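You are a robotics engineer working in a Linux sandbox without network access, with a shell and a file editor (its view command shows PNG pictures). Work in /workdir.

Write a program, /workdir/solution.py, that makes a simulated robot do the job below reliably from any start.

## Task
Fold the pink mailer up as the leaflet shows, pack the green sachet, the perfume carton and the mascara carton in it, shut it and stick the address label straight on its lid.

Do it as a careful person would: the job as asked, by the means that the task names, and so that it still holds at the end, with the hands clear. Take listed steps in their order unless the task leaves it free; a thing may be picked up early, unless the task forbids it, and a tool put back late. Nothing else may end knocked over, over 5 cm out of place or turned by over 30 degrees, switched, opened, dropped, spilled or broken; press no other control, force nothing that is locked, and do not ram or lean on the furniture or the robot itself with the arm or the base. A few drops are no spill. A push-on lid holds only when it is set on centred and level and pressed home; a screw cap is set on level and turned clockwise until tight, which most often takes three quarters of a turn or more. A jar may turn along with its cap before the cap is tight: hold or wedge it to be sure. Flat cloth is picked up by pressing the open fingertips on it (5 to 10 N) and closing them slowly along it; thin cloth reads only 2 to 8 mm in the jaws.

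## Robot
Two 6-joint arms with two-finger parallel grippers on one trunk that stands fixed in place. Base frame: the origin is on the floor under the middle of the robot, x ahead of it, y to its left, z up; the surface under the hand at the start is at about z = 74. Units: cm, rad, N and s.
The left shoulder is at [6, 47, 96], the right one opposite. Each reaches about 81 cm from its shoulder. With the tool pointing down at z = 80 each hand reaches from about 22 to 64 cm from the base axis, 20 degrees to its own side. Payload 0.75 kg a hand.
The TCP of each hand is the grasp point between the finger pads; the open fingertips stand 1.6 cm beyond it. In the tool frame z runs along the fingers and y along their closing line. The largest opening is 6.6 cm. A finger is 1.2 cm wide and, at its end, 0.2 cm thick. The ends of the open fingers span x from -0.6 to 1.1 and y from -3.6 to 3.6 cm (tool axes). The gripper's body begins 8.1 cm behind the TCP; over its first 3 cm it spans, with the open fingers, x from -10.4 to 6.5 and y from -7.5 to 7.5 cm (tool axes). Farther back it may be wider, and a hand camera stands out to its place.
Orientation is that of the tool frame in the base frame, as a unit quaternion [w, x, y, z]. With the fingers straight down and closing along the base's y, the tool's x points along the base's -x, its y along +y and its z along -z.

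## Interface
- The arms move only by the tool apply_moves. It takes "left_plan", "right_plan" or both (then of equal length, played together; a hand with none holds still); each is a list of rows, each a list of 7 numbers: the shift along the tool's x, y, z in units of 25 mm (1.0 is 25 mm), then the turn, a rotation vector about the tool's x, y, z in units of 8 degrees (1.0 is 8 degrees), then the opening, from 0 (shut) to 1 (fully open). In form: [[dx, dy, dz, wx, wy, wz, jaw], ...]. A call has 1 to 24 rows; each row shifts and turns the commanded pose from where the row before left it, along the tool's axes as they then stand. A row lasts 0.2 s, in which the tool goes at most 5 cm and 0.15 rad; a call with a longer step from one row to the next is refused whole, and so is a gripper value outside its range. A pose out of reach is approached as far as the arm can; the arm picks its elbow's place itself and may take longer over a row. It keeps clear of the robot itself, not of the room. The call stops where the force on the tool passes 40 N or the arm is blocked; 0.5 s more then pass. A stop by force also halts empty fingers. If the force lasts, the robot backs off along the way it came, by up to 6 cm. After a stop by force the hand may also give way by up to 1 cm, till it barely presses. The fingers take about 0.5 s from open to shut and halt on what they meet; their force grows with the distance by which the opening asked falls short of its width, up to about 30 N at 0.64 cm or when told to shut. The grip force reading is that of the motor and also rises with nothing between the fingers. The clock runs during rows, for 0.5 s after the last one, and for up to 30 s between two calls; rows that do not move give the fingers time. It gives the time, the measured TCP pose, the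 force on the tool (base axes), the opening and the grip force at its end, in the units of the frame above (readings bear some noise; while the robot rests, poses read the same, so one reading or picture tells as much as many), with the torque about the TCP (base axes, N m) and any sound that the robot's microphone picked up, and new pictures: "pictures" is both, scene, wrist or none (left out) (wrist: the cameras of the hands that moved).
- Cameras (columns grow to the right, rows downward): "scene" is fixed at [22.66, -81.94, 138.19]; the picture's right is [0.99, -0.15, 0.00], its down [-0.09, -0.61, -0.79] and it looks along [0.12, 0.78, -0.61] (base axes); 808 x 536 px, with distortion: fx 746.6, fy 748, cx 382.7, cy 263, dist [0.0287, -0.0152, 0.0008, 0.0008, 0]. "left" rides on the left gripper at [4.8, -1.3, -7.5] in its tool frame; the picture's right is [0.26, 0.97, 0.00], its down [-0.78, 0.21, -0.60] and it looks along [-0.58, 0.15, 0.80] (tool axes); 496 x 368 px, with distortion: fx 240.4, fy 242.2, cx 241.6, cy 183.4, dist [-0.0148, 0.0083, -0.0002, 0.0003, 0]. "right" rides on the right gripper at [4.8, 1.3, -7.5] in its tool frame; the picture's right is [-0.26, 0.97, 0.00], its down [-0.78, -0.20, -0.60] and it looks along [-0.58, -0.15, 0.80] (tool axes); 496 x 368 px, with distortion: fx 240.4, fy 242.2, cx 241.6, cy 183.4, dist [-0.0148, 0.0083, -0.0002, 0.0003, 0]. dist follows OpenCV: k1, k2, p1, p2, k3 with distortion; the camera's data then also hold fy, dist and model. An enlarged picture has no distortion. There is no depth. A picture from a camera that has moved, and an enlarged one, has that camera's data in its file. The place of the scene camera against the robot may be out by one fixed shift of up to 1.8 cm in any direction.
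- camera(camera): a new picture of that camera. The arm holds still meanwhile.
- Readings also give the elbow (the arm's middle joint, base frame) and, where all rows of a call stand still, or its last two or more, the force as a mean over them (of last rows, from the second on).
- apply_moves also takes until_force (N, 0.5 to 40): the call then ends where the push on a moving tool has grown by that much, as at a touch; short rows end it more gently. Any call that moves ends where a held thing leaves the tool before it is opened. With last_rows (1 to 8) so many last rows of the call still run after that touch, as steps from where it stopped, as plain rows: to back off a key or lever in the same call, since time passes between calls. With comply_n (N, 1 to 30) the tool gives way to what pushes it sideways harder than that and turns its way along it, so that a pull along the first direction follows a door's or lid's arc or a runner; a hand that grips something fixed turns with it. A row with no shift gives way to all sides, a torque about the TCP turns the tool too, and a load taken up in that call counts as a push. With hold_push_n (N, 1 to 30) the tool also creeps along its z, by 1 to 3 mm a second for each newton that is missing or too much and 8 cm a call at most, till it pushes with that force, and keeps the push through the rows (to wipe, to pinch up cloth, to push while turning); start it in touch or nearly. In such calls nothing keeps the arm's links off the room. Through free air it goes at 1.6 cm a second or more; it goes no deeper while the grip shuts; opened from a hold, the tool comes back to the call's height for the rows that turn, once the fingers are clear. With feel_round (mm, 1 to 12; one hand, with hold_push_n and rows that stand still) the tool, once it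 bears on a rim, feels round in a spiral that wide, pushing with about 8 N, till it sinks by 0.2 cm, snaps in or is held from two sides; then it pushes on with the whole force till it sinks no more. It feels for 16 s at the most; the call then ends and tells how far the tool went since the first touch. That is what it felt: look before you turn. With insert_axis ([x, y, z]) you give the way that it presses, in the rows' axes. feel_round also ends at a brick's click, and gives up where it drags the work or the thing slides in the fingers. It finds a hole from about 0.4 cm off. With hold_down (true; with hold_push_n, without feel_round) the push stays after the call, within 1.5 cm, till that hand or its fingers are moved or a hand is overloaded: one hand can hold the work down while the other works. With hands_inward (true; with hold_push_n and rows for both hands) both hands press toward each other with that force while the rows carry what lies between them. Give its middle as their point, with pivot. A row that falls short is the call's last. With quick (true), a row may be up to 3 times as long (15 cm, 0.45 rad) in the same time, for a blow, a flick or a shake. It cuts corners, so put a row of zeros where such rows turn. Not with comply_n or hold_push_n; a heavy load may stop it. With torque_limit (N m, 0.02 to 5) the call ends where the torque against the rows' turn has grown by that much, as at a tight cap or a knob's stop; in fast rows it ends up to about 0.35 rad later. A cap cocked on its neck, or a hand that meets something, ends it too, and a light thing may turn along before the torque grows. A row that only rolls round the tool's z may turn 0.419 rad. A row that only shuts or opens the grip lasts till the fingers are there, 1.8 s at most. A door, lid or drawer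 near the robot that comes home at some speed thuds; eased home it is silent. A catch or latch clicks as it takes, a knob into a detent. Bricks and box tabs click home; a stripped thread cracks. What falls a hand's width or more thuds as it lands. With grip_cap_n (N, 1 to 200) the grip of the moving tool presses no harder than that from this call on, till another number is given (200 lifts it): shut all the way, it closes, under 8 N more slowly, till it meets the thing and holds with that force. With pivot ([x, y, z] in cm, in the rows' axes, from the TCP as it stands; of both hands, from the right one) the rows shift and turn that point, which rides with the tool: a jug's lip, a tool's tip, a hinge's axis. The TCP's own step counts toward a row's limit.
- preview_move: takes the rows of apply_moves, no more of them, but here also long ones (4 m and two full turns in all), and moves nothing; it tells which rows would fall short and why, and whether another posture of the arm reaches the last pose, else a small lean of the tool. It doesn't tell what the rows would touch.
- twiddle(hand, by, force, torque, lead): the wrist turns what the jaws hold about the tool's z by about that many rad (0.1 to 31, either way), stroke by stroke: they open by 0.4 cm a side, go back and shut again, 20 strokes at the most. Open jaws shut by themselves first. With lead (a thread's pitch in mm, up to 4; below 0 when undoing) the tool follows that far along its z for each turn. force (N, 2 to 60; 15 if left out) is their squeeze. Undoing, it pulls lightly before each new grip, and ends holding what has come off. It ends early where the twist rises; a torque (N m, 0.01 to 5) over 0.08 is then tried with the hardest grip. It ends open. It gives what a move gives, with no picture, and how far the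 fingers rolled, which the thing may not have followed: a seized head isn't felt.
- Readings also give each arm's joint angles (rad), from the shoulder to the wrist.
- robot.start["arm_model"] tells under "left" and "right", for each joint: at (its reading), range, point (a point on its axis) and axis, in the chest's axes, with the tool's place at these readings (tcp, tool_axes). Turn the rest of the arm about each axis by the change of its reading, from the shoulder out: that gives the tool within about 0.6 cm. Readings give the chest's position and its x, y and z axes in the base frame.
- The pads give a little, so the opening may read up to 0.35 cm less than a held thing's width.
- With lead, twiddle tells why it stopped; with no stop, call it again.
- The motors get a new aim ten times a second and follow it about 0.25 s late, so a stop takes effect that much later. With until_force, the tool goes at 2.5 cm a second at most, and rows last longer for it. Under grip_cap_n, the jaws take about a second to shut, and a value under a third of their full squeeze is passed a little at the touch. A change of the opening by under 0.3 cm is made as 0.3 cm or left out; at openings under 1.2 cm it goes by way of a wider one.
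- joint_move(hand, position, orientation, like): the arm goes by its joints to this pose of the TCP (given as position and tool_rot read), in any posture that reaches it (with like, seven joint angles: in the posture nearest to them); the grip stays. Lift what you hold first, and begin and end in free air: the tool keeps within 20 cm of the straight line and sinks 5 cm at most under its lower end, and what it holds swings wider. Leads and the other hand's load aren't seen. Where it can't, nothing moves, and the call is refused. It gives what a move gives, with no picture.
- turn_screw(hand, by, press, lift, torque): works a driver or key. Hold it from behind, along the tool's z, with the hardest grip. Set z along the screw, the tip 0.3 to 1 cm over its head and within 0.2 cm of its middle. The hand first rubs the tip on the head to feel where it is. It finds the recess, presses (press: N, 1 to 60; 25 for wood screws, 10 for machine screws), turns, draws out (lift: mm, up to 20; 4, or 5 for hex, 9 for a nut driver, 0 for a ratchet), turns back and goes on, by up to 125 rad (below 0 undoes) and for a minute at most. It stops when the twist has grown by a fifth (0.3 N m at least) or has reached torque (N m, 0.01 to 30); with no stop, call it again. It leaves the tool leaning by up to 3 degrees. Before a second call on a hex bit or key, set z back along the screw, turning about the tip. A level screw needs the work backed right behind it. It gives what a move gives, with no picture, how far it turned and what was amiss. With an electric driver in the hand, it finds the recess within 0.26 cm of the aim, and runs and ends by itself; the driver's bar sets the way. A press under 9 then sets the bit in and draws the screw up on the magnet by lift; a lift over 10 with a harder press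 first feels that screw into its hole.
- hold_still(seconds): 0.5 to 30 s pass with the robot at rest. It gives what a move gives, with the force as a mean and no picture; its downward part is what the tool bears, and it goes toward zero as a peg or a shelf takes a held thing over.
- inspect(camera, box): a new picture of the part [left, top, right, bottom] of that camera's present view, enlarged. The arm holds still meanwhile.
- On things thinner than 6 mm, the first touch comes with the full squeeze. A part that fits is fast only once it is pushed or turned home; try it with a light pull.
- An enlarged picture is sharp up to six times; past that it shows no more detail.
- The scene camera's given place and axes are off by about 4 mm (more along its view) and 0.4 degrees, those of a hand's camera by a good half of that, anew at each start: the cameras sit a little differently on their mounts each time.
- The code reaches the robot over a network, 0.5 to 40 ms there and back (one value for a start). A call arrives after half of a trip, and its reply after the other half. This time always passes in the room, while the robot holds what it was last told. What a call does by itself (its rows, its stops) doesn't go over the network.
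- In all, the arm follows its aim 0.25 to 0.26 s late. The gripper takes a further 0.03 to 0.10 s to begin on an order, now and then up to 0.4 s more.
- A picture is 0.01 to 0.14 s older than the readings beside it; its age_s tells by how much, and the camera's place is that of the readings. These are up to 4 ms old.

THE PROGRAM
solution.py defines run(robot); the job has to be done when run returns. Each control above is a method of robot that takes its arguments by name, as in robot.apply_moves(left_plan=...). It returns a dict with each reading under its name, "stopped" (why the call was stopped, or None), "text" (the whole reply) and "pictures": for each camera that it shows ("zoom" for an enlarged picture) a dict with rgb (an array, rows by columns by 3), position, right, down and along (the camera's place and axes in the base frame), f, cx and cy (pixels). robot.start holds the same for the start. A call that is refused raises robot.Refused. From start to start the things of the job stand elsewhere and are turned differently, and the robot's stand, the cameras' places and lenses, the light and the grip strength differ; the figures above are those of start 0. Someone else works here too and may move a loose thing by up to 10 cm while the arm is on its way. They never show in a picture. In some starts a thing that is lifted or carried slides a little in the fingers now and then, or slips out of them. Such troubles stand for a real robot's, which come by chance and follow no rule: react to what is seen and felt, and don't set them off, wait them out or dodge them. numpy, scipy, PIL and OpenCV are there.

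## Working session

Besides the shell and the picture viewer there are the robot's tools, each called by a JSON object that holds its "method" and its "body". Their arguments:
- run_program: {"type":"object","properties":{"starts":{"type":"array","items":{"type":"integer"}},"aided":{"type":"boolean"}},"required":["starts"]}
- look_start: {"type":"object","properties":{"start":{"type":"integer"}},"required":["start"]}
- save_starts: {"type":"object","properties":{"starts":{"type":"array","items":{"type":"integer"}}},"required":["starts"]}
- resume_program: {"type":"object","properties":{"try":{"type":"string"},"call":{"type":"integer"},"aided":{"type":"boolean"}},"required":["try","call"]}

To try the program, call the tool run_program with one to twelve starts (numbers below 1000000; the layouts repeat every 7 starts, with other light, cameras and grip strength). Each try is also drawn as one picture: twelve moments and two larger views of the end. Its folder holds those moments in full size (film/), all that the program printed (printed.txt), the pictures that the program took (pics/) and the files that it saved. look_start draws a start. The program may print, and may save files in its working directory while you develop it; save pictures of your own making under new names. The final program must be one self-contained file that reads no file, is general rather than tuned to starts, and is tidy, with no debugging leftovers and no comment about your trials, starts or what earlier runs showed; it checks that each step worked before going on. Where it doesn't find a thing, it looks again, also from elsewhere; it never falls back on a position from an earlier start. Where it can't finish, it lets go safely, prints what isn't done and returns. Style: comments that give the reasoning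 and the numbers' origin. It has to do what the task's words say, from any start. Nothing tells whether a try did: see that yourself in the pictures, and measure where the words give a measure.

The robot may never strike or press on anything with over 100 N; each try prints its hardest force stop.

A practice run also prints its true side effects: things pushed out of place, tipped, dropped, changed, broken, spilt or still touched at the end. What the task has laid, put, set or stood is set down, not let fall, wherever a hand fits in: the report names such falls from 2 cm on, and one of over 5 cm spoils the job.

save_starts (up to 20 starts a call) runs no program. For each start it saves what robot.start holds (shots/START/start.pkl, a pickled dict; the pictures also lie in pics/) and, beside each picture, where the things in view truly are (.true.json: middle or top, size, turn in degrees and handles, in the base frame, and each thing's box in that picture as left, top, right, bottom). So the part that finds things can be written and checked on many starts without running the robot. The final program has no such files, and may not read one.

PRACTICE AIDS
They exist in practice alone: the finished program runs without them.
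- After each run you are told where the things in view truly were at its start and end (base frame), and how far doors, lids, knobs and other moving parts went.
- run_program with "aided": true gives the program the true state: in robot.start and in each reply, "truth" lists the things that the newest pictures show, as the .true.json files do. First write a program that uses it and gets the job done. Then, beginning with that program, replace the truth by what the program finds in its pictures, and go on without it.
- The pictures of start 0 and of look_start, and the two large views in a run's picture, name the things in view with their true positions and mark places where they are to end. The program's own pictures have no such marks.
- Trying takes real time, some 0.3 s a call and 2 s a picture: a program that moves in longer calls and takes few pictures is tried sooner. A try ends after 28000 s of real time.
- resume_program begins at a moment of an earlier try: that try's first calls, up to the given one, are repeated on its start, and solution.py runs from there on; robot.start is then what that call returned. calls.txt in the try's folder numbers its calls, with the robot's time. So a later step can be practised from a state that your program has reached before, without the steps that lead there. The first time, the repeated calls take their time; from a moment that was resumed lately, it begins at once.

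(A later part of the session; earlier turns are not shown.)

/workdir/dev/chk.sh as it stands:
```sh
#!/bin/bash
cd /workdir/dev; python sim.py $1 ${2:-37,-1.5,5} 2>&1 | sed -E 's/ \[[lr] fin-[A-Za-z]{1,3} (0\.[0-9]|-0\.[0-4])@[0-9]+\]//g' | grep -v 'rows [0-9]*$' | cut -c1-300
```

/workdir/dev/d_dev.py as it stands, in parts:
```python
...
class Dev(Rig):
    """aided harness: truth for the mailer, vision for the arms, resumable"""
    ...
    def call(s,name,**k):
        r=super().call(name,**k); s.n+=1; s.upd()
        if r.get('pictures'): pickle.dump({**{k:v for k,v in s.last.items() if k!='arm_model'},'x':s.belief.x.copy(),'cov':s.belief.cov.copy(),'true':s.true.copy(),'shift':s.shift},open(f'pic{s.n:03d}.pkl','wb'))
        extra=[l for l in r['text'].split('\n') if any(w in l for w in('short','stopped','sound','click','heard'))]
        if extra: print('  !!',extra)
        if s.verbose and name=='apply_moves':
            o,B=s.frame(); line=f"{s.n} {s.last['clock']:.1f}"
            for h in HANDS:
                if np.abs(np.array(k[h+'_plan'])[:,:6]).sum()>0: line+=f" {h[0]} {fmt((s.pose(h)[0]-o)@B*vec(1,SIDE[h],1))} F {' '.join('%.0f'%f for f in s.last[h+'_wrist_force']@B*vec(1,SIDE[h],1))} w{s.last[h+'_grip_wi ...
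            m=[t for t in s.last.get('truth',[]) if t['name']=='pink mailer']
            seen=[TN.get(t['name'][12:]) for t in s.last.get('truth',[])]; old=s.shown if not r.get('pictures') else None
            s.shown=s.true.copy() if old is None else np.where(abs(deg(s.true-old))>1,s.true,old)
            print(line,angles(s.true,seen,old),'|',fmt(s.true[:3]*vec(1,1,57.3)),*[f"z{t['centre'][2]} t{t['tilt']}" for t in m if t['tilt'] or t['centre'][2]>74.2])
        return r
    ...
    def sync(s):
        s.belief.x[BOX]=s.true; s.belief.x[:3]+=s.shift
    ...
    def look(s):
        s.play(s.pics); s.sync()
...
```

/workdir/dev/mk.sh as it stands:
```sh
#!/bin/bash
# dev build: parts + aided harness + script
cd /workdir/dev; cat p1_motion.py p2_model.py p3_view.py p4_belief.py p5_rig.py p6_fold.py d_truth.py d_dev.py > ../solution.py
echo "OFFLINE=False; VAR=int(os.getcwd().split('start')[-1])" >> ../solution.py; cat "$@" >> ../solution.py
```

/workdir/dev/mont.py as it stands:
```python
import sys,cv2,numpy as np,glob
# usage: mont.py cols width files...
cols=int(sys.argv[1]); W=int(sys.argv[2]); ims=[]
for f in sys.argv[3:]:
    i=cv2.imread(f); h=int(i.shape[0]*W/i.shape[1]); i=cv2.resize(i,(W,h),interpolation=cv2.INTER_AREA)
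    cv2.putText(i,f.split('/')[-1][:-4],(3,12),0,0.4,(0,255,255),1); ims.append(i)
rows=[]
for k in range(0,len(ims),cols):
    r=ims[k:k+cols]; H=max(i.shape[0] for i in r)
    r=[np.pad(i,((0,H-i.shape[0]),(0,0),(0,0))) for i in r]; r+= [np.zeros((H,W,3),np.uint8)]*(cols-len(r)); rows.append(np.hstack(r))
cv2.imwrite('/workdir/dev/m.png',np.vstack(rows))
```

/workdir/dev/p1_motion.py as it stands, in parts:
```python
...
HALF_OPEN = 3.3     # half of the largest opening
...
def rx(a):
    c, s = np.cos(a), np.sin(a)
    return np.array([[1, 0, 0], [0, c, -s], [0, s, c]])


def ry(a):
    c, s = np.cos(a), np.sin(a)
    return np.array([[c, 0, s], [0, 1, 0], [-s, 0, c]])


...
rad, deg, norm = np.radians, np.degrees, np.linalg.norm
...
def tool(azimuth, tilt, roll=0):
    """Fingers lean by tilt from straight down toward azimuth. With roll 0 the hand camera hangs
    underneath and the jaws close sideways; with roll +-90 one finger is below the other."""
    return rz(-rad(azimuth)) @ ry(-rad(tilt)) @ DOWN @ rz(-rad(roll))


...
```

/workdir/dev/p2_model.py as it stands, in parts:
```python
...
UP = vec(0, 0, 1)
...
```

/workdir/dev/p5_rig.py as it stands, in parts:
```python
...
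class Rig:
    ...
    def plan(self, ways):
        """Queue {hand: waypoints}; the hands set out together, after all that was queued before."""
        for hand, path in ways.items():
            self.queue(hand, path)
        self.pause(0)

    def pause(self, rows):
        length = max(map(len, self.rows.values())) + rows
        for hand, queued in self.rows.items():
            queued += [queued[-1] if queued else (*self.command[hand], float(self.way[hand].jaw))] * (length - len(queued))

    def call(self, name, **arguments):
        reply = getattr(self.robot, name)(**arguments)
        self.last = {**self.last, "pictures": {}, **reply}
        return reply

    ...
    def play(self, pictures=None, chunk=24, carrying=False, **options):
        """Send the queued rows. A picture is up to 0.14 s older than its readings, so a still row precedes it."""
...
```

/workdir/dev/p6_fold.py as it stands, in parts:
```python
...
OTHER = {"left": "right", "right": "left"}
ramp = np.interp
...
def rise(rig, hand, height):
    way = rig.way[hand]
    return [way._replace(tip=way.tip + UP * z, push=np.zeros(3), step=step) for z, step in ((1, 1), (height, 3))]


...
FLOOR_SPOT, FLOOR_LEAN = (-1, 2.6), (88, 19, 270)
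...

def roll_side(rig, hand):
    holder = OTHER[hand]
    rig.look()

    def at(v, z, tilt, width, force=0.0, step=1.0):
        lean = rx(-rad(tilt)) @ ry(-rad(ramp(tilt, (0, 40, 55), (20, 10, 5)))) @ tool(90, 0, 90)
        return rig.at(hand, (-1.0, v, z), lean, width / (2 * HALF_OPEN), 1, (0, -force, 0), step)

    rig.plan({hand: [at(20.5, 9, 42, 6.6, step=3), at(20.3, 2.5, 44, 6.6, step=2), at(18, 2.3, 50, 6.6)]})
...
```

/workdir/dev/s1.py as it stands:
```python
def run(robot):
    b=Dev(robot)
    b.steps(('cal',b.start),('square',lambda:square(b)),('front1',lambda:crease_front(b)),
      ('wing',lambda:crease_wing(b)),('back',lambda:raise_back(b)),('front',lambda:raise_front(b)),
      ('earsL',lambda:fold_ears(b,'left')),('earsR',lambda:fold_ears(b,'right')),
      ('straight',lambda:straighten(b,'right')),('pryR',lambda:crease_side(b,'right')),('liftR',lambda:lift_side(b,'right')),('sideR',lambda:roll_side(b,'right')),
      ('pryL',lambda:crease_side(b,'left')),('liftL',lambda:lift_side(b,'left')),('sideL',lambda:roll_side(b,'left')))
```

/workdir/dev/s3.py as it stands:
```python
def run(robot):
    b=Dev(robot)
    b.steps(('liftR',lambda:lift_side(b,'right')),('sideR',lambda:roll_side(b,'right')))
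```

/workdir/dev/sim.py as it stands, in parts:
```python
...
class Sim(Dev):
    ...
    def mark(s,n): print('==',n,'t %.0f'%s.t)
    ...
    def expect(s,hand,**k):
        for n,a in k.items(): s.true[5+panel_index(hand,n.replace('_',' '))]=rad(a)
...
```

```bash
cd /workdir/dev; python - <<'E'
s=open('p6_fold.py').read()
i=s.index('def roll_side')
s=s[:i]+'''def side_way(rig, hand, v, z, tilt, width, force=0.0, step=1.0):
    lean = rx(-rad(tilt)) @ ry(-rad(ramp(tilt, (0, 40, 55), (20, 10, 5)))) @ tool(90, 0, 90)
    return rig.at(hand, (-1.0, v, z), lean, width / (2 * HALF_OPEN), 1, (0, -force, 0), step)


def raise_side(rig, hand):
    def at(*place, **options):
        return side_way(rig, hand, *place, **options)

    rig.look()
    rig.plan({hand: [at(19, 9, 35, 0, step=3), at(18, 1.6, 42, 0, step=2)]})
    rig.play()
    rig.plan({hand: [at(13.5, 1.7, 42, 0, 1), at(11.5, 3.6, 42, 0, 2)]})
    rig.expect(hand, outer=65)
    rig.play()
    rig.plan({hand: [at(9.5, 4.3, 42, 0, 3)]})
    rig.expect(hand, outer=90)
    rig.play()
    rig.call("hold_still", seconds=5)
    rig.plan({hand: [at(12, 4, 42, 0), at(16, 3.4, 42, 0), at(18, 3.4, 50, 4.8, step=2)]})
    rig.expect(hand, outer=50)
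    rig.look()


def roll_side(rig, hand):
    holder = OTHER[hand]

    def at(*place, **options):
        return side_way(rig, hand, *place, **options)

    for v, z, tilt, width in ((14, 3.4, 55, 4.8), (12, 3.5, 55, 4.8), (10.7, 3.8, 53, 4.8)):
        rig.plan({hand: [at(v, z, tilt, width, 1.5)]})
        rig.play()
    rig.expect(hand, outer=90)
    for z, tilt, width in ((3.9, 48, 4.8), (3.9, 38, 4.8), (3.8, 28, 4.8), (3.7, 18, 4.6)):
        rig.plan({hand: [at(9.5, z, tilt, width, 2.5)]})
        rig.expect(hand, top=70, inner=ramp(tilt, (18, 48), (50, 10)))
        rig.play()
    rig.plan({hand: [at(9.5, 3.7, 18, 4.6)]})
    rig.plan({holder: rise(rig, holder, 8) + [rig.at(holder, (-3, 14, 11), FLOOR_LEAN, 0)]})
    rig.play("both")
    for z, tilt, width in ((3.6, 5, 4), (3.1, -2, 3), (2.6, -2, 2), (2.4, 0, 0.6)):
        rig.plan({hand: [at(9.5, z, tilt, width)]})
        rig.expect(hand, top=90, inner=ramp(width, (0.6, 4), (90, 45)))
        rig.play()
    rig.pause(3)
    rig.play("both")
    rig.plan({hand: [at(10, 2.4, 0, 2.5)]})
    rig.pause(2)
    rig.play("both")
'''
open('p6_fold.py','w').write(s)
for f in('s1.py','s3.py'):
    s=open(f).read()
    s=s.replace("('sideR',","('raiseR',lambda:raise_side(b,'right')),('sideR',").replace("('sideL',","('raiseL',lambda:raise_side(b,'left')),('sideL',")
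    open(f,'w').write(s)
E
./chk.sh s1.py | sed -n '/== liftR/,/== sideR/p'; ./mk.sh s3.py
```

```text
== liftR t 176
raise_side:371 rows 14 [r rail-cartons -0.4@13] [r rail-block 0.7@13]
raise_side:374 rows 8 [r rail-cartons -0.3@0]
raise_side:381 rows 10 [r fin-Ri -0.7@0]
== raiseR t 185
roll_side:392 rows 2 [r fin-Ro -0.5@1] [r fin-Rt -0.5@1] [r fin-Ri -0.5@1]
roll_side:404 rows 2 [r brkt-Flap 0.2@0]
== sideR t 200
```

```bash
cd /workdir/dev; python - <<'E'
s=open('p6_fold.py').read()
s=s.replace("[at(19, 9, 35, 0, step=3), at(18, 1.6, 42, 0, step=2)]","[at(19, 9, 30, 0, step=3), at(17.5, 1.8, 30, 0, step=2), at(15, 1.7, 40, 0)]")
open('p6_fold.py','w').write(s)
E
./chk.sh s1.py | sed -n '/== liftR/,/== sideR/p'; ./mk.sh s3.py
```

```text
== liftR t 176
raise_side:381 rows 10 [r fin-Ri -0.7@0]
== raiseR t 185
roll_side:392 rows 2 [r fin-Ro -0.5@1] [r fin-Rt -0.5@1] [r fin-Ri -0.5@1]
roll_side:404 rows 2 [r brkt-Flap 0.2@0]
== sideR t 200
```

{"method": "resume_program", "body": {"try": "046_start1", "call": 107, "aided": true}}

```text
start 1: the program ran to its end; ended at 283 s after 21 calls; force stops 0; side effects: none; picture: runs/048_start1/film.png
truly, at the start (base frame, cm): pink mailer middle [35.0, -4.4, 74.1], turned -60.0 degrees; green sachet middle [48.2, -32.6, 78.4], turned -91.0 degrees; pink mailer inside top [35.4, -4.2, 74.3], turned -60.0 degrees; perfume carton middle [40.7, -32.4, 77.2], turned -89.0 degrees; mascara carton middle [33.2, -32.3, 77.2], turned -83.0 degrees; address label middle [39.2, 38.8, 81.5], turned -110.0 degrees; sample block middle [40.2, -32.4, 75.2], turned -91.0 degrees; pink mailer left outer wall middle [28.8, 6.4, 74.1], turned to -0.0 degrees (shut 90.0, open 0.0); pink mailer right inner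 wall middle [44.7, -21.3, 74.1], turned to 0.0 degrees (shut 90.0, open 0.0); pink mailer left back ear middle [36.9, 9.9, 74.1], turned to 0.0 degrees (shut 90.0, open 0.0); pink mailer right wall top middle [43.0, -18.3, 74.1], turned to 0.0 degrees (shut 90.0, open 0.0); pink mailer back wall middle [42.7, 0.0, 74.1], turned to -0.0 degrees (shut 90.0, open 0.0); pink mailer right front ear middle [33.2, -18.7, 74.1], turned to -0.0 degrees (shut 90.0, open 0.0); pink mailer left wall top middle [27.1, 9.5, 74.1], turned to 0.0 degrees (shut 90.0, open 0.0); pink mailer right outer wall middle [41.3, -15.3, 74.1], turned to -0.0 degrees (shut 90.0, open 0.0); pink mailer left front ear middle [21.8, 1.3, 74.1], turned to -0.0 degrees (shut 90.0, open 0.0)
truly, at the end (base frame, cm): pink mailer middle [38.6, 0.4, 74.1], turned -88.0 degrees; green sachet middle [48.2, -32.6, 78.4], turned -91.0 degrees; pink mailer inside top [39.0, 0.5, 74.3], turned -88.0 degrees; perfume carton middle [40.7, -32.4, 77.2], turned -89.0 degrees; mascara carton middle [33.2, -32.3, 77.2], turned -83.0 degrees; address label middle [39.2, 38.8, 81.5], turned -110.0 degrees; pink mailer right inner wall middle [38.8, -8.0, 77.6], turned to 106.0 degrees (shut 90.0, open 0.0); pink mailer right outer wall middle [38.9, -8.9, 77.3], turned to 89.6 degrees (shut 90.0, open 0.0); pink mailer right front ear middle [35.5, -8.7, 77.3], turned to 89.5 degrees (shut 90.0, open 0.0); pink mailer right wall top middle [38.9, -8.6, 80.6], turned to 69.9 degrees (shut 90.0, open 0.0); pink mailer right back ear middle [42.4, -8.4, 77.5], turned to 89.6 degrees (shut 90.0, open 0.0); pink mailer front wall middle [32.7, 0.3, 77.3], turned to 86.1 degrees (shut 90.0, open 0.0); pink mailer left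 lid wing middle [45.3, 11.2, 85.9], turned to 2.8 degrees (shut 90.0, open 0.0); pink mailer left front ear middle [34.9, 9.4, 77.3], turned to 89.3 degrees (shut 90.0, open 0.0); pink mailer back wall middle [44.7, 0.6, 77.3], turned to 82.1 degrees (shut 90.0, open 0.0); pink mailer right lid wing middle [46.1, -9.8, 85.9], turned to 1.4 degrees (shut 90.0, open 0.0)
truly, parts that move: pink mailer left outer wall turns from 90 (shut) to 0 (open) degrees: -0 at the start, -0 to 0.2 on the way, 0.2 at the end; pink mailer right inner wall turns from 90 (shut) to 0 (open) degrees: 0 at the start, 0 to 106 on the way, 106 at the end; pink mailer left back ear turns from 90 (shut) to 0 (open) degrees: 0 at the start, 0 to 91.2 on the way, 91.2 at the end; pink mailer right wall top turns from 90 (shut) to 0 (open) degrees: 0 at the start, 0 to 76.5 on the way, 69.9 at the end; pink mailer back wall turns from 90 (shut) to 0 (open) degrees: -0 at the start, -0 to 82.1 on the way, 82.1 at the end; pink mailer right front ear turns from 90 (shut) to 0 (open) degrees: -0 at the start, -0 to 96.8 on the way, 89.5 at the end; pink mailer left wall top turns from 90 (shut) to 0 (open) degrees: 0 at the start, 0 to 0 on the way, 0 at the end; pink mailer right outer wall turns from 90 (shut) to 0 (open) degrees: -0 at the start, -0 to 90.7 on the way, 89.6 at the end
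resume 0.08 liftR
108 251.7 F=86 B=81 Lfe=90 Lbe=91 Lw?3 Ro=28 Rt=54 Ri=22 Rfe=91 Rbe?92 | 38.8 0.5 0.8
109 255.2 r -0.8 14.9 1.7 F -4 1 4 w0.0;  | 38.8 0.5 0.7
110 256.7 r -0.7 11.6 3.6 F 0 2 -6 w0.0; Ro=66 Rt=54 | 38.8 0.5 0.9
111 257.8 r -0.7 9.6 4.4 F -5 7 0 w0.0; Ro=90 | 38.8 0.5 1.0
113 266.1 r -0.9 16.4 5.5 F 3 -3 -1 w4.8; F=86 B=81 Lfe=90 Lbe=91 Lw?3 Ro=50 Rt=54 Ri=23 Rfe=91 Rbe=92 | 38.8 0.5 1.0
== mark raiseR call 113 t 266.1
114 267.4 r -1.0 12.4 5.7 F -3 3 4 w4.8; Ro=56 Ri=28 | 38.8 0.5 0.9
115 268.5 r -0.9 10.4 5.7 F -5 4 2 w4.8; Ro=66 Rt=58 Ri=33 | 38.8 0.5 0.9
116 269.4 r -0.9 9.3 5.8 F -1 2 -4 w4.9; Ro=73 Rt=56 Ri=34 | 38.8 0.5 0.9
117 270.4 r -0.9 7.9 5.9 F -2 4 -2 w4.9; Ro=90 | 38.8 0.5 1.0
118 271.3 r -0.9 7.6 5.6 F -3 5 -2 w4.9;  | 38.8 0.5 1.0
119 272.6 r -0.8 7.5 5.3 F -3 8 1 w4.6; Rt=62 Ri=38 Rfe=93 | 38.8 0.5 1.0
120 273.8 r -0.7 7.3 4.7 F -4 7 4 w4.6; Rt=67 Ri=46 | 38.8 0.5 1.0
121 276.3 l -3.3 13.8 11.2 F 4 -5 -0 w0.0; r -0.7 7.4 4.6 F -2 3 3 w4.6; F=86 B=81 Lfe=90 Lbe?91 Lw=3 Ro=88 Rt=70 Ri=46 Rfe=91 Rbe=92 | 38.8 0.7 1.0
122 277.3 r -0.9 7.5 4.0 F -3 5 2 w4.1; Rt=72 Ri=64 Rbe=89 | 38.8 0.9 0.7
123 278.0 r -0.8 7.9 3.3 F -2 5 4 w3.0; Ro=88 Rt=76 Ri=75 | 38.8 0.7 1.0
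  !! ['stopped in row 1 (right hand): the held thing left the tool; the commanded pose is now the measured one']
124 279.4 r -0.8 8.6 2.7 F -1 1 0 w1.9; Ri=91 Rfe=90 | 38.7 0.6 2.1
125 280.1 l -3.1 13.9 11.3 F 1 -2 -1 w0.0; r -0.8 8.6 2.7 F 2 -1 2 w1.9;  | 38.7 0.6 2.1
126 280.8 r -1.0 8.9 2.6 F 4 -6 -3 w1.2; Ro=90 Rt=71 Ri=104 | 38.6 0.4 1.9
127 282.1 F=86 B=82 Lfe=89 Lbe?91 Lw=3 Ro=90 Rt=70 Ri=106 Rfe=90 Rbe=90 | 38.6 0.4 1.9
128 283.4 r -0.9 8.7 2.6 F -5 5 1 w2.5; F=86 B=82 Lfe=89 Lbe?91 Lw=3 Ro=90 Rt=70 Ri=106 Rfe=90 Rbe=90 | 38.6 0.4 1.9
== mark sideR call 128 t 283.4
```

```bash
cd /workdir; tail -12 runs/048_start1/calls.txt | cut -c1-200; ls runs/048_start1 runs/048_start1/pics | tr '\n' ' '; python - <<'E'
import pickle
r=pickle.load(open('/workdir/runs/048_start1/pic127.pkl','rb'))
print([k for k in r]); print(r['text'][:1500])
for t in r['truth']:
    if 'right' in t['name'] or t['name']=='pink mailer': print(t)
E
python dev/mont.py 2 700 $(ls runs/048_start1/pics/*right.png | tail -1) $(ls runs/048_start1/pics/*left.png | tail -1) $(ls runs/048_start1/pics/*scene.png | tail -1)
```

```text
117 270.4 s apply_moves
118 271.3 s apply_moves
119 272.6 s apply_moves
120 273.8 s apply_moves
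121 276.3 s apply_moves
122 277.3 s apply_moves
123 278.0 s apply_moves
124 279.4 s apply_moves
125 280.1 s apply_moves
126 280.8 s apply_moves
127 282.1 s apply_moves
128 283.4 s apply_moves
runs/048_start1: calls.txt film film.png hist2.pkl log.pkl pic108.pkl pic113.pkl pic121.pkl pic127.pkl pic128.pkl pics printed.txt solution.py  runs/048_start1/pics: 146_left.json 146_left.png 146_right.json 146_right.png 146_scene.json 146_scene.png 151_left.json 151_left.png 151_right.json 151_right.png 151_scene.json 151_scene.png 159_left.json 159_left.png 159_right.json 159_right.png 159_scene.json 159_scene.png 165_left.json 165_left.png 165_right.json 165_right.png 165_scene.json 165_scene.png 166_left.json 166_left.png 166_right.json 166_right.png 166_scene.json 166_scene.png ['stopped', 'text', 'clock', 'left_position', 'left_tool_rot', 'left_wrist_force', 'left_ft_torque', 'left_grip_width', 'left_gripper_force', 'left_joint angles', 'left_elbow', 'right_position', 'right_tool_rot', 'right_wrist_force', 'right_ft_torque', 'right_grip_width', 'right_gripper_force', 'right_joint angles', 'right_elbow', "left joints allow a turn about the tool's z of", "right joints allow a turn about the tool's z of", 'chest position', 'chest axes', 'truth', 'pictures', 'left_mean force', 'right_mean force', 'stopped in row 1 (right hand)', 'x', 'cov', 'true', 'shift']
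clock: 282.1
left_position: [35.4, 15.38, 86.92]
left_tool_rot: [0.172, 0.984, 0.047, -0.024]
left_wrist_force: [1.0, -2.4, -2.2]
left_mean force: [1.69, -2.23, -0.99]
left_ft_torque: [-0.02, -0.05, 0.04]
left_grip_width: 0.0
left_gripper_force: 18.7
left_joint angles: [0.691, 0.295, 0.0, 1.89, 0.407, 0.796, -2.618]
left_elbow: [17.1, 37.8, 123.0]
right_position: [38.04, -9.32, 78.01]
right_tool_rot: [0.164, -0.021, 0.986, -0.014]
right_wrist_force: [3.6, 6.0, -2.9]
right_mean force: [3.17, 6.52, -2.33]
right_ft_torque: [0.0, -0.05, -0.03]
right_grip_width: 1.21
right_gripper_force: 8.0
right_joint angles: [0.979, 0.651, 0.0, 1.618, -0.422, 0.747, 1.23]
right_elbow: [18.81, -28.02, 116.21]
left joints allow a turn about the tool's z of: [0.349, -5.585]
right joints allow a turn about the tool's z of: [1.745, -4.189]
chest position: [-0.0, -0.0, 95.99]
chest axes: [[1.0, 0.0, 0.0], [0.0, 1.0, 0.0], [0.0, 0.0, 1.0]]
{'name': 'pink mailer', 'centre': [38.6, 0.4, 74.1], 'size': [18.6, 11.3, 0.3], 'yaw': -88.0, 'tilt': 0, 'foot_top_z': [74.0, 74.3]}
{'name': 'pink mailer right inner wall', 'centre': [38.8, -8.0, 77.6], 'handles': [[38.8, -7.8, 75.3]], 'moves': 'turns', 'axis': [-1.0, -0.03, 0.0], 'pivot': [38.9, -8.3, 80.7], 'now': 105.8, 'shut_open': [90.0, 0.0]}
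{'name': 'pink mailer right outer wall', 'centre': [38.9, -8.9, 77.3], 'moves': 'turns', 'axis': [-1.0, -0.03, 0.0], 'pivot': [38.9, -8.9, 74.1], 'now': 89.6, 'shut_open': [90.0, 0.0]}
{'name': 'pink mailer right front ear', 'centre': [35.5, -8.7, 77.3], 'handles': [[37.5, -8.6, 77.1]], 'moves': 'turns', 'axis': [-0.07, 0.0, 1.0], 'pivot': [33.0, -8.7, 77.4], 'now': 89.5, 'shut_open': [90.0, 0.0]}
{'name': 'pink mailer right wall top', 'centre': [38.9, -8.6, 80.6], 'moves': 'turns', 'axis': [-1.0, -0.03, 0.0], 'pivot': [38.9, -8.9, 80.5], 'now': 69.9, 'shut_open': [90.0, 0.0]}
{'name': 'pink mailer right back ear', 'centre': [42.4, -8.4, 77.5], 'handles': [[40.5, -8.5, 77.4]], 'moves': 'turns', 'axis': [-0.14, 0.0, -0.99], 'pivot': [45.0, -8.3, 77.3], 'now': 89.6, 'shut_open': [90.0, 0.0]}
{'name': 'pink mailer right lid wing', 'centre': [46.1, -9.8, 85.9], 'handles': [[46.2, -12.1, 87.0]], 'moves': 'turns', 'axis': [-0.13, 0.0, -0.99], 'pivot': [46.0, -7.5, 85.7], 'now': 1.4, 'shut_open': [90.0, 0.0]}
```

View /workdir/dev/m.png

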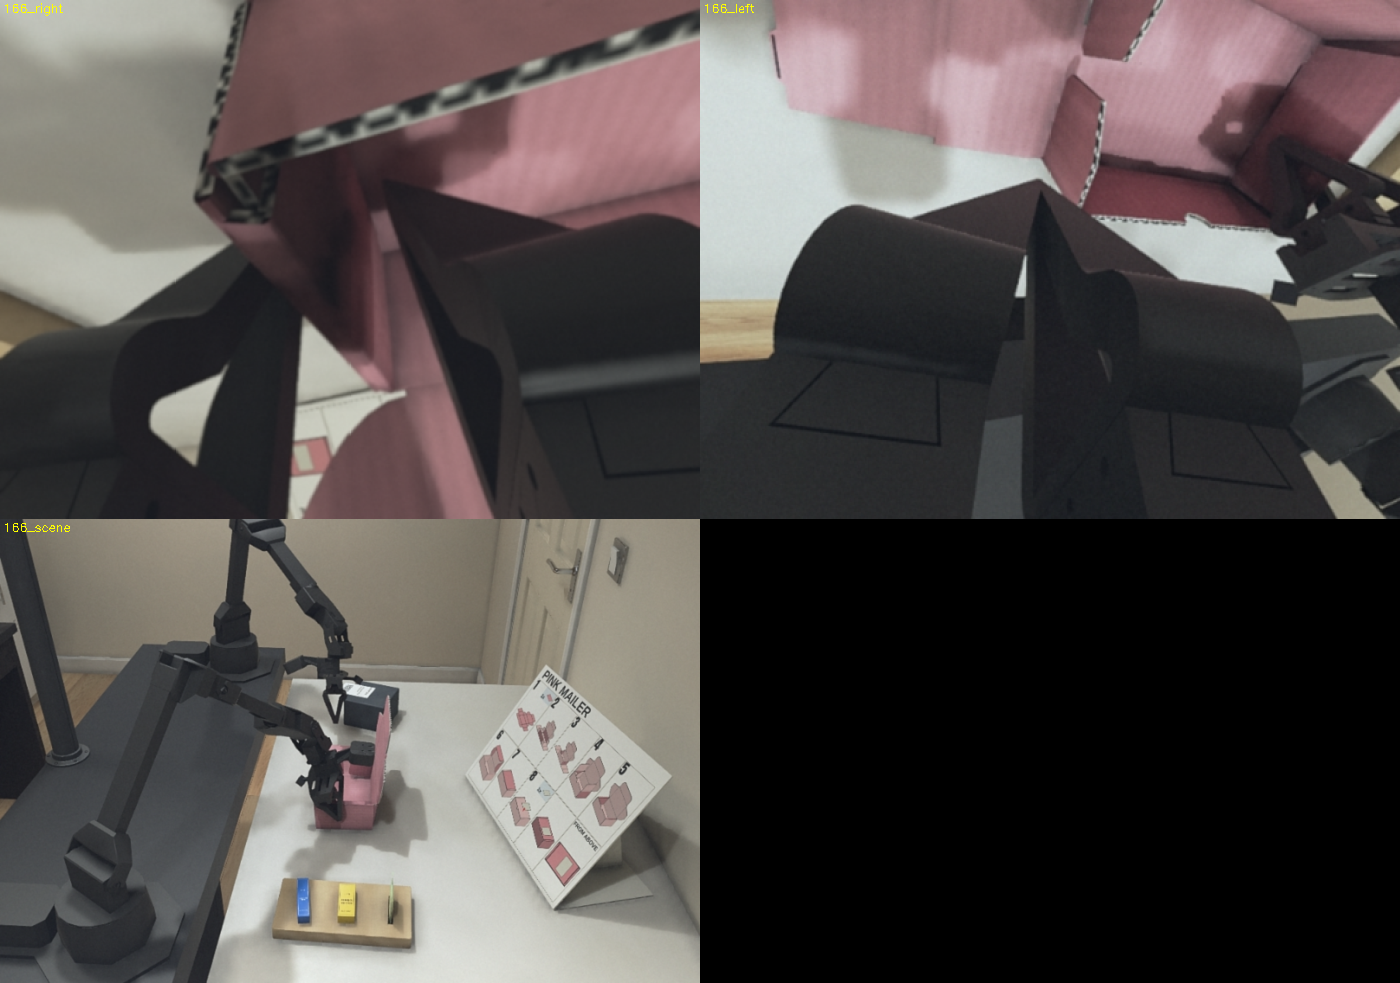

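```bash
cd /workdir/dev; cat > s4.py <<'E'
def run(robot):
    b=Dev(robot); b.sync(); h='right'
    def at(*a,**k): return side_way(b,h,*a,**k)
    def say(): print('   ',[l for l in b.last['text'].split('\n') if ':' not in l or 'ound' in l], b.last['right_gripper_force'])
    b.plan({h:[at(10,1.6,0,1.5),at(9.1,1.6,0,0)]}); b.pause(4); b.play('both'); say()
    b.plan({h:[at(10.5,1.6,0,3)]}); b.pause(2); b.play(); say()
    b.plan({h:[at(10.5,8.5,0,3,step=3),at(8.95,8.5,0,0)]}); b.pause(2); b.play('both'); say()
    for f in (5,12,20):
        b.plan({h:[at(8.95,6.7,0,0)._replace(push=-f*UP)]}); b.pause(2); b.play(); say()
    b.plan({h:[at(8.95,12,0,1,step=2)]}); b.play('both'); say()
    b.call('hold_still',seconds=5); b.play('both')
    b.mark('x')
E
./mk.sh s4.py
```

```text
(no output)
```

{"method": "resume_program", "body": {"try": "048_start1", "call": 128, "aided": true}}

```text
start 1: the program ran to its end; ended at 300 s after 9 calls; force stops 0; side effects: none; picture: runs/049_start1/film.png
truly, at the start (base frame, cm): pink mailer middle [35.0, -4.4, 74.1], turned -60.0 degrees; green sachet middle [48.2, -32.6, 78.4], turned -91.0 degrees; pink mailer inside top [35.4, -4.2, 74.3], turned -60.0 degrees; perfume carton middle [40.7, -32.4, 77.2], turned -89.0 degrees; mascara carton middle [33.2, -32.3, 77.2], turned -83.0 degrees; address label middle [39.2, 38.8, 81.5], turned -110.0 degrees; sample block middle [40.2, -32.4, 75.2], turned -91.0 degrees; pink mailer left outer wall middle [28.8, 6.4, 74.1], turned to -0.0 degrees (shut 90.0, open 0.0); pink mailer right inner wall middle [44.7, -21.3, 74.1], turned to 0.0 degrees (shut 90.0, open 0.0); pink mailer left back ear middle [36.9, 9.9, 74.1], turned to 0.0 degrees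 (shut 90.0, open 0.0); pink mailer right wall top middle [43.0, -18.3, 74.1], turned to 0.0 degrees (shut 90.0, open 0.0); pink mailer back wall middle [42.7, 0.0, 74.1], turned to -0.0 degrees (shut 90.0, open 0.0); pink mailer right front ear middle [33.2, -18.7, 74.1], turned to -0.0 degrees (shut 90.0, open 0.0); pink mailer left wall top middle [27.1, 9.5, 74.1], turned to 0.0 degrees (shut 90.0, open 0.0); pink mailer right outer wall middle [41.3, -15.3, 74.1], turned to -0.0 degrees (shut 90.0, open 0.0); pink mailer left front ear middle [21.8, 1.3, 74.1], turned to -0.0 degrees (shut 90.0, open 0.0)
truly, at the end (base frame, cm): pink mailer middle [36.8, -0.3, 74.1], turned -90.0 degrees; green sachet middle [48.2, -32.6, 78.4], turned -91.0 degrees; pink mailer inside top [37.2, -0.3, 74.3], turned -90.0 degrees; perfume carton middle [40.7, -32.4, 77.2], turned -89.0 degrees; mascara carton middle [33.2, -32.3, 77.2], turned -83.0 degrees; address label middle [39.2, 38.8, 81.5], turned -110.0 degrees; pink mailer right inner wall middle [36.9, -10.4, 80.6], turned to 61.9 degrees (shut 90.0, open 0.0); pink mailer right lid wing middle [44.6, -10.8, 85.8], turned to 1.3 degrees (shut 90.0, open 0.0); pink mailer right wall top middle [36.9, -13.5, 79.4], turned to 50.5 degrees (shut 90.0, open 0.0); pink mailer left lid wing middle [44.3, 10.3, 85.8], turned to 2.8 degrees (shut 90.0, open 0.0); pink mailer lid middle [44.5, -0.2, 85.8], turned to -0.1 degrees (shut 90.0, open 0.0); pink mailer right back ear middle [40.6, -9.4, 77.6], turned to 86.5 degrees (shut 90.0, open 0.0); pink mailer right front ear middle [33.3, -9.4, 77.5], turned to 88.1 degrees (shut 90.0, open 0.0); pink mailer left front ear middle [33.2, 8.7, 77.5], turned to 89.0 degrees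 (shut 90.0, open 0.0); pink mailer right outer wall middle [36.9, -11.6, 76.6], turned to 51.6 degrees (shut 90.0, open 0.0); pink mailer left back ear middle [40.4, 8.7, 77.6], turned to 90.7 degrees (shut 90.0, open 0.0)
truly, parts that move: pink mailer left outer wall turns from 90 (shut) to 0 (open) degrees: -0 at the start, -0 to 2.7 on the way, 1.9 at the end; pink mailer right inner wall turns from 90 (shut) to 0 (open) degrees: 0 at the start, 0 to 112.2 on the way, 61.9 at the end; pink mailer left back ear turns from 90 (shut) to 0 (open) degrees: 0 at the start, 0 to 91.2 on the way, 90.7 at the end; pink mailer right wall top turns from 90 (shut) to 0 (open) degrees: 0 at the start, 0 to 76.5 on the way, 50.5 at the end; pink mailer back wall turns from 90 (shut) to 0 (open) degrees: -0 at the start, -0 to 82.3 on the way, 82.3 at the end; pink mailer right front ear turns from 90 (shut) to 0 (open) degrees: -0 at the start, -0 to 96.8 on the way, 88.1 at the end; pink mailer left wall top turns from 90 (shut) to 0 (open) degrees: 0 at the start, 0 to 1 on the way, 1 at the end; pink mailer right outer wall turns from 90 (shut) to 0 (open) degrees: -0 at the start, -0 to 90.7 on the way, 51.6 at the end
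resume 0.08 sideR
129 285.6 r -0.8 8.7 2.3 F -2 -0 7 w0.8; F=86 B=82 Lfe=89 Lbe?91 Lw=3 Ro=90 Rt=68 Ri=112 Rfe=90 Rbe=90 | 38.7 0.7 1.5
    [] 24.4
130 286.7 r -0.9 8.8 1.9 F -5 5 3 w3.0; Ri=89 | 38.6 -0.4 1.8
    [] 0.4
131 288.6 r -1.2 9.0 8.6 F -0 1 -4 w1.2; F=82 B?82 Lfe=89 Lbe=91 Lw?3 Ro=90 Rt=71 Ri=103 Rfe=89 Rbe=89 | 37.5 -0.1 3.0 z78.8 t18
    [] 23.6
132 290.0 r -1.5 9.4 6.1 F 1 -1 3 w1.0; Lo=3 Rt=70 Ri=108 | 37.3 -0.2 2.0 z76.7 t18
    [] 23.5
133 291.1 r -1.8 9.7 5.3 F 1 -2 2 w0.8; Ri=110 | 37.1 -0.4 1.0 z76.2 t17
    [] 24.0
134 292.2 r -2.3 10.1 4.6 F -0 -2 5 w0.9;  | 36.8 -0.7 1.0 z75.7 t16
    [] 24.3
135 294.1 r -1.1 8.6 12.2 F 1 -3 -3 w1.1; F?82 B?82 Lo?2 Lfe=89 Lbe=91 Lw=3 Ro=52 Rt=50 Ri=62 Rfe=88 Rbe=86 | 36.9 -0.3 -0.2
    [] 0.1
137 300.3 F?82 B?82 Lo?2 Lfe=89 Lbe=91 Lw=3 Ro=52 Rt=50 Ri=62 Rfe=88 Rbe=86 | 36.9 -0.3 -0.2
== mark x call 137 t 300.3
```

```bash
cd /workdir/dev; python - <<'E'
s=open('p6_fold.py').read()
i=s.index('    for z, tilt, width in ((3.6, 5, 4)')
s=s[:i]+'''    for z, tilt, width in ((3.6, 5, 4), (3.1, -4, 3.4), (2.8, -11, 3), (2.4, -11, 2.5), (2.0, -11, 2.1), (1.7, -11, 1.7), (1.4, -11, 1.3)):
        rig.plan({hand: [at(9.5 + max(0, (z - 6.5) * np.tan(rad(tilt))), z, tilt, width)._replace(push=-UP * ramp(width, (1.3, 3), (10, 0)))]})
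        rig.expect(hand, top=90, inner=ramp(width, (1.8, 4), (90, 45)))
        rig.play()
    rig.pause(3)
    rig.play("both")
    for width in (1.9, 2.3, 3):
        rig.plan({hand: [at(10.5, 1.7, -11, width)]})
        rig.pause(1)
        rig.play()
    rig.play("both")
'''
open('p6_fold.py','w').write(s)
s=open('d_dev.py').read()
s=s.replace("w{s.last[h+'_grip_width']:.1f};","w{s.last[h+'_grip_width']:.1f}/{s.last[h+'_gripper_force']:.0f};")
open('d_dev.py','w').write(s)
E
./chk.sh s1.py | sed -n '/== raiseR/,/== sideR/p'; ./mk.sh s3.py
```

```text
== raiseR t 185
roll_side:392 rows 2 [r fin-Ro -0.5@1] [r fin-Rt -0.5@1] [r fin-Ri -0.5@1]
roll_side:404 rows 2 [r brkt-Flap 0.2@0]
roll_side:404 rows 1 [r brkt-Lid 0.8@0]
roll_side:406 rows 3 [r brkt-Lid 0.8@0]
== sideR t 204
```

{"method": "resume_program", "body": {"try": "048_start1", "call": 113, "aided": true}}

```text
start 1: the program ran to its end; ended at 292 s after 21 calls; force stops 0; side effects: swap box right side is still touched; picture: runs/050_start1/film.png
truly, at the start (base frame, cm): pink mailer middle [35.0, -4.4, 74.1], turned -60.0 degrees; green sachet middle [48.2, -32.6, 78.4], turned -91.0 degrees; pink mailer inside top [35.4, -4.2, 74.3], turned -60.0 degrees; perfume carton middle [40.7, -32.4, 77.2], turned -89.0 degrees; mascara carton middle [33.2, -32.3, 77.2], turned -83.0 degrees; address label middle [39.2, 38.8, 81.5], turned -110.0 degrees; sample block middle [40.2, -32.4, 75.2], turned -91.0 degrees; pink mailer left outer wall middle [28.8, 6.4, 74.1], turned to -0.0 degrees (shut 90.0, open 0.0); pink mailer right inner wall middle [44.7, -21.3, 74.1], turned to 0.0 degrees (shut 90.0, open 0.0); pink mailer left back ear middle [36.9, 9.9, 74.1], turned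 to 0.0 degrees (shut 90.0, open 0.0); pink mailer right wall top middle [43.0, -18.3, 74.1], turned to 0.0 degrees (shut 90.0, open 0.0); pink mailer back wall middle [42.7, 0.0, 74.1], turned to -0.0 degrees (shut 90.0, open 0.0); pink mailer right front ear middle [33.2, -18.7, 74.1], turned to -0.0 degrees (shut 90.0, open 0.0); pink mailer left wall top middle [27.1, 9.5, 74.1], turned to 0.0 degrees (shut 90.0, open 0.0); pink mailer right outer wall middle [41.3, -15.3, 74.1], turned to -0.0 degrees (shut 90.0, open 0.0); pink mailer left front ear middle [21.8, 1.3, 74.1], turned to -0.0 degrees (shut 90.0, open 0.0)
truly, at the end (base frame, cm): pink mailer middle [39.0, -0.1, 74.1], turned -88.0 degrees; green sachet middle [48.2, -32.6, 78.4], turned -91.0 degrees; pink mailer inside top [39.4, 0.0, 74.3], turned -88.0 degrees; perfume carton middle [40.7, -32.4, 77.2], turned -89.0 degrees; mascara carton middle [33.2, -32.3, 77.2], turned -83.0 degrees; address label middle [39.2, 38.8, 81.5], turned -110.0 degrees; pink mailer right inner wall middle [39.3, -8.7, 77.5], turned to 106.1 degrees (shut 90.0, open 0.0); pink mailer right outer wall middle [39.3, -9.4, 77.3], turned to 90.0 degrees (shut 90.0, open 0.0); pink mailer right front ear middle [35.9, -9.2, 77.4], turned to 89.8 degrees (shut 90.0, open 0.0); pink mailer right wall top middle [39.3, -9.0, 80.6], turned to 73.0 degrees (shut 90.0, open 0.0); pink mailer right back ear middle [42.8, -8.9, 77.5], turned to 89.6 degrees (shut 90.0, open 0.0); pink mailer front wall middle [33.1, -0.3, 77.3], turned to 85.5 degrees (shut 90.0, open 0.0); pink mailer back wall middle [45.0, 0.2, 77.3], turned to 82.7 degrees (shut 90.0, open 0.0); pink mailer left front ear middle [35.3, 8.9, 77.4], turned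 to 89.0 degrees (shut 90.0, open 0.0); pink mailer left lid wing middle [45.6, 10.7, 85.9], turned to 2.8 degrees (shut 90.0, open 0.0); pink mailer right lid wing middle [46.4, -10.3, 85.9], turned to 1.3 degrees (shut 90.0, open 0.0)
truly, parts that move: pink mailer left outer wall turns from 90 (shut) to 0 (open) degrees: -0 at the start, -0 to 0.3 on the way, 0.3 at the end; pink mailer right inner wall turns from 90 (shut) to 0 (open) degrees: 0 at the start, 0 to 109.6 on the way, 106.1 at the end; pink mailer left back ear turns from 90 (shut) to 0 (open) degrees: 0 at the start, 0 to 91.2 on the way, 91.2 at the end; pink mailer right wall top turns from 90 (shut) to 0 (open) degrees: 0 at the start, 0 to 75.1 on the way, 73 at the end; pink mailer back wall turns from 90 (shut) to 0 (open) degrees: -0 at the start, -0 to 82.7 on the way, 82.7 at the end; pink mailer right front ear turns from 90 (shut) to 0 (open) degrees: -0 at the start, -0 to 96.8 on the way, 89.8 at the end; pink mailer left wall top turns from 90 (shut) to 0 (open) degrees: 0 at the start, 0 to 0.3 on the way, 0.2 at the end; pink mailer right outer wall turns from 90 (shut) to 0 (open) degrees: -0 at the start, -0 to 90.7 on the way, 90 at the end
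resume 0.04 raiseR
114 267.4 r -1.0 12.4 5.7 F -3 3 3 w4.8/0; F=86 B=81 Lfe=90 Lbe=91 Lw?3 Ro=56 Rt=54 Ri=29 Rfe=91 Rbe=92 | 38.8 0.5 0.9
115 268.5 r -0.9 10.4 5.7 F -4 3 3 w4.8/0; Ro=66 Rt=58 Ri=33 | 38.8 0.5 0.9
116 269.4 r -0.9 9.3 5.7 F -1 3 -5 w4.9/0; Ro=73 Rt=56 Ri=35 | 38.8 0.5 0.9
117 270.4 r -0.9 7.9 5.8 F -1 4 -3 w4.9/0; Ro=90 Rt=55 Ri=34 | 38.8 0.5 1.0
118 272.1 r -0.6 7.7 5.6 F -0 3 -4 w4.8/0; Ro=89 Rfe=94 | 39.0 0.6 1.5
119 273.4 r -0.7 7.4 5.3 F -2 5 -0 w4.8/1; Ro=90 Rt=62 Ri=37 Rfe=91 | 39.0 0.6 1.5
120 275.0 r -0.7 7.3 4.7 F -3 7 3 w4.5/1; Rt=67 Ri=48 | 39.0 0.6 1.5
121 277.6 l -3.2 13.8 11.2 F 6 -6 -2 w0.0/19; r -0.7 7.3 4.7 F -2 3 4 w4.5/0; F=86 B=81 Lfe=90 Lbe?91 Lw=3 Ro=87 Rt=70 Ri=48 Rfe=91 Rbe=92 | 38.9 0.8 1.6
122 278.5 r -0.9 7.5 4.0 F -3 4 2 w3.9/0; Rt=72 Ri=64 Rbe=89 | 38.9 0.9 1.3
123 279.4 r -0.8 8.0 3.2 F -4 5 3 w3.4/0; Ro=88 Rt=75 Ri=75 | 38.9 0.6 1.8
124 280.6 r -0.7 8.7 2.7 F -3 6 3 w3.2/0; Ri=85 | 39.0 0.3 2.5
125 281.9 r -0.9 9.4 1.8 F -3 5 3 w1.9/10; B=82 Ro=90 Rt=70 Ri=104 Rfe=92 Rbe=92 | 38.8 0.1 2.4
  !! ['stopped in row 1 (right hand): the held thing left the tool; the commanded pose is now the measured one']
126 283.8 r -1.1 9.7 1.1 F 0 1 -0 w2.1/0; Ri=107 Rfe=90 Rbe=90 | 38.9 -0.0 2.2
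127 284.5 l -3.2 14.0 11.2 F 2 -2 -0 w0.0/19; r -1.2 9.9 0.8 F 4 -7 1 w2.1/0;  | 38.8 -0.2 2.3
128 285.8 r -1.2 9.9 0.7 F 4 -6 5 w1.8/4; Rt=69 Ri=108 Rfe=91 Rbe=91 | 38.8 -0.2 2.3
129 287.0 r -1.2 9.9 0.7 F 4 -5 7 w1.4/5; Rt=70 Ri=110 Rfe=90 | 38.9 -0.1 1.9
130 288.3 F=86 B=82 Lfe=89 Lbe?91 Lw=3 Ro=90 Rt=71 Ri=109 Rfe=90 Rbe=90 | 38.9 -0.1 1.9
131 289.9 r -0.9 9.7 1.3 F -2 4 -0 w1.9/0; Rt=73 Ri=106 | 39.0 -0.1 2.1
132 290.9 r -1.0 9.5 1.4 F -3 6 -0 w2.3/0;  | 39.0 -0.1 2.1
133 291.8 r -0.9 9.1 1.6 F -3 6 1 w3.0/1;  | 39.0 -0.1 2.1
134 292.5 F=86 B=83 Lfe=89 Lbe?91 Lw=3 Ro=90 Rt=73 Ri=106 Rfe=90 Rbe=90 | 39.0 -0.1 2.1
== mark sideR call 134 t 292.5
```

```bash
cd /workdir; python dev/mont.py 2 740 $(ls runs/050_start1/pics/*right.png | tail -2) $(ls runs/050_start1/pics/*left.png | tail -1); python - <<'E'
import pickle
r=pickle.load(open('/workdir/runs/050_start1/pic134.pkl','rb'))
for t in r['truth']:
    if 'right in' in t['name'] or 'top' in t['name'] or t['name']=='pink mailer': print(t)
E
```

```text
{'name': 'pink mailer', 'centre': [39.0, -0.1, 74.1], 'size': [18.6, 11.3, 0.3], 'yaw': -88.0, 'tilt': 0, 'foot_top_z': [74.0, 74.3]}
{'name': 'pink mailer right inner wall', 'centre': [39.3, -8.7, 77.5], 'handles': [[39.3, -8.6, 75.2]], 'moves': 'turns', 'axis': [-1.0, -0.04, 0.0], 'pivot': [39.3, -8.7, 80.6], 'now': 106.1, 'shut_open': [90.0, 0.0]}
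{'name': 'pink mailer right wall top', 'centre': [39.3, -9.0, 80.6], 'moves': 'turns', 'axis': [-1.0, -0.04, 0.0], 'pivot': [39.3, -9.4, 80.4], 'now': 73.0, 'shut_open': [90.0, 0.0]}
```

View /workdir/dev/m.png

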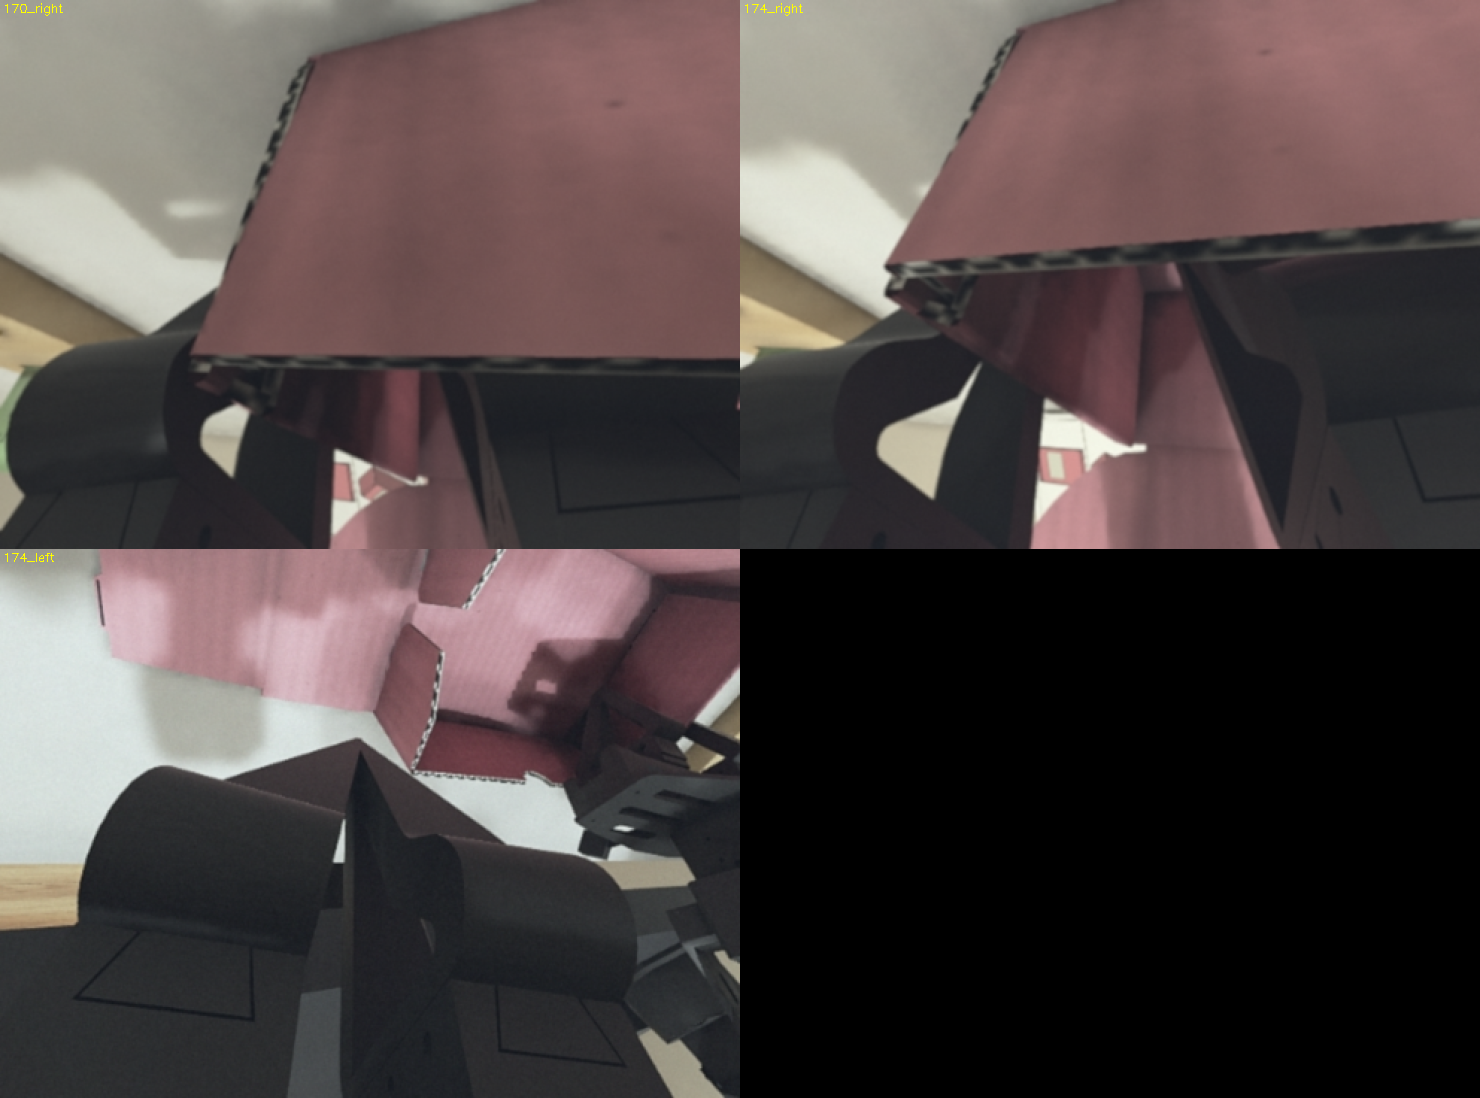

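```bash
cd /workdir/dev; cat > s4.py <<'E'
def run(robot):
    b=Dev(robot); b.sync(); h='right'
    def at(*a,**k): return side_way(b,h,*a,**k)
    b.plan({h:[at(11.3,2.4,-5,5),at(11.3,9,0,5,step=2)]}); b.pause(2); b.look()
    b.plan({h:[at(8.9,9,0,0)]}); b.pause(2); b.play()
    b.plan({h:[at(8.9,7.2,0,0)]}); b.play()
    for f in (5,12,20):
        b.plan({h:[at(8.9,6.7,0,0)._replace(push=-f*UP)]}); b.pause(2); b.play()
    b.plan({h:[at(8.9,12,0,1,step=2)]}); b.play('both')
    b.call('hold_still',seconds=5); b.play('both')
    b.mark('x')
E
./mk.sh s4.py
```

```text
(no output)
```

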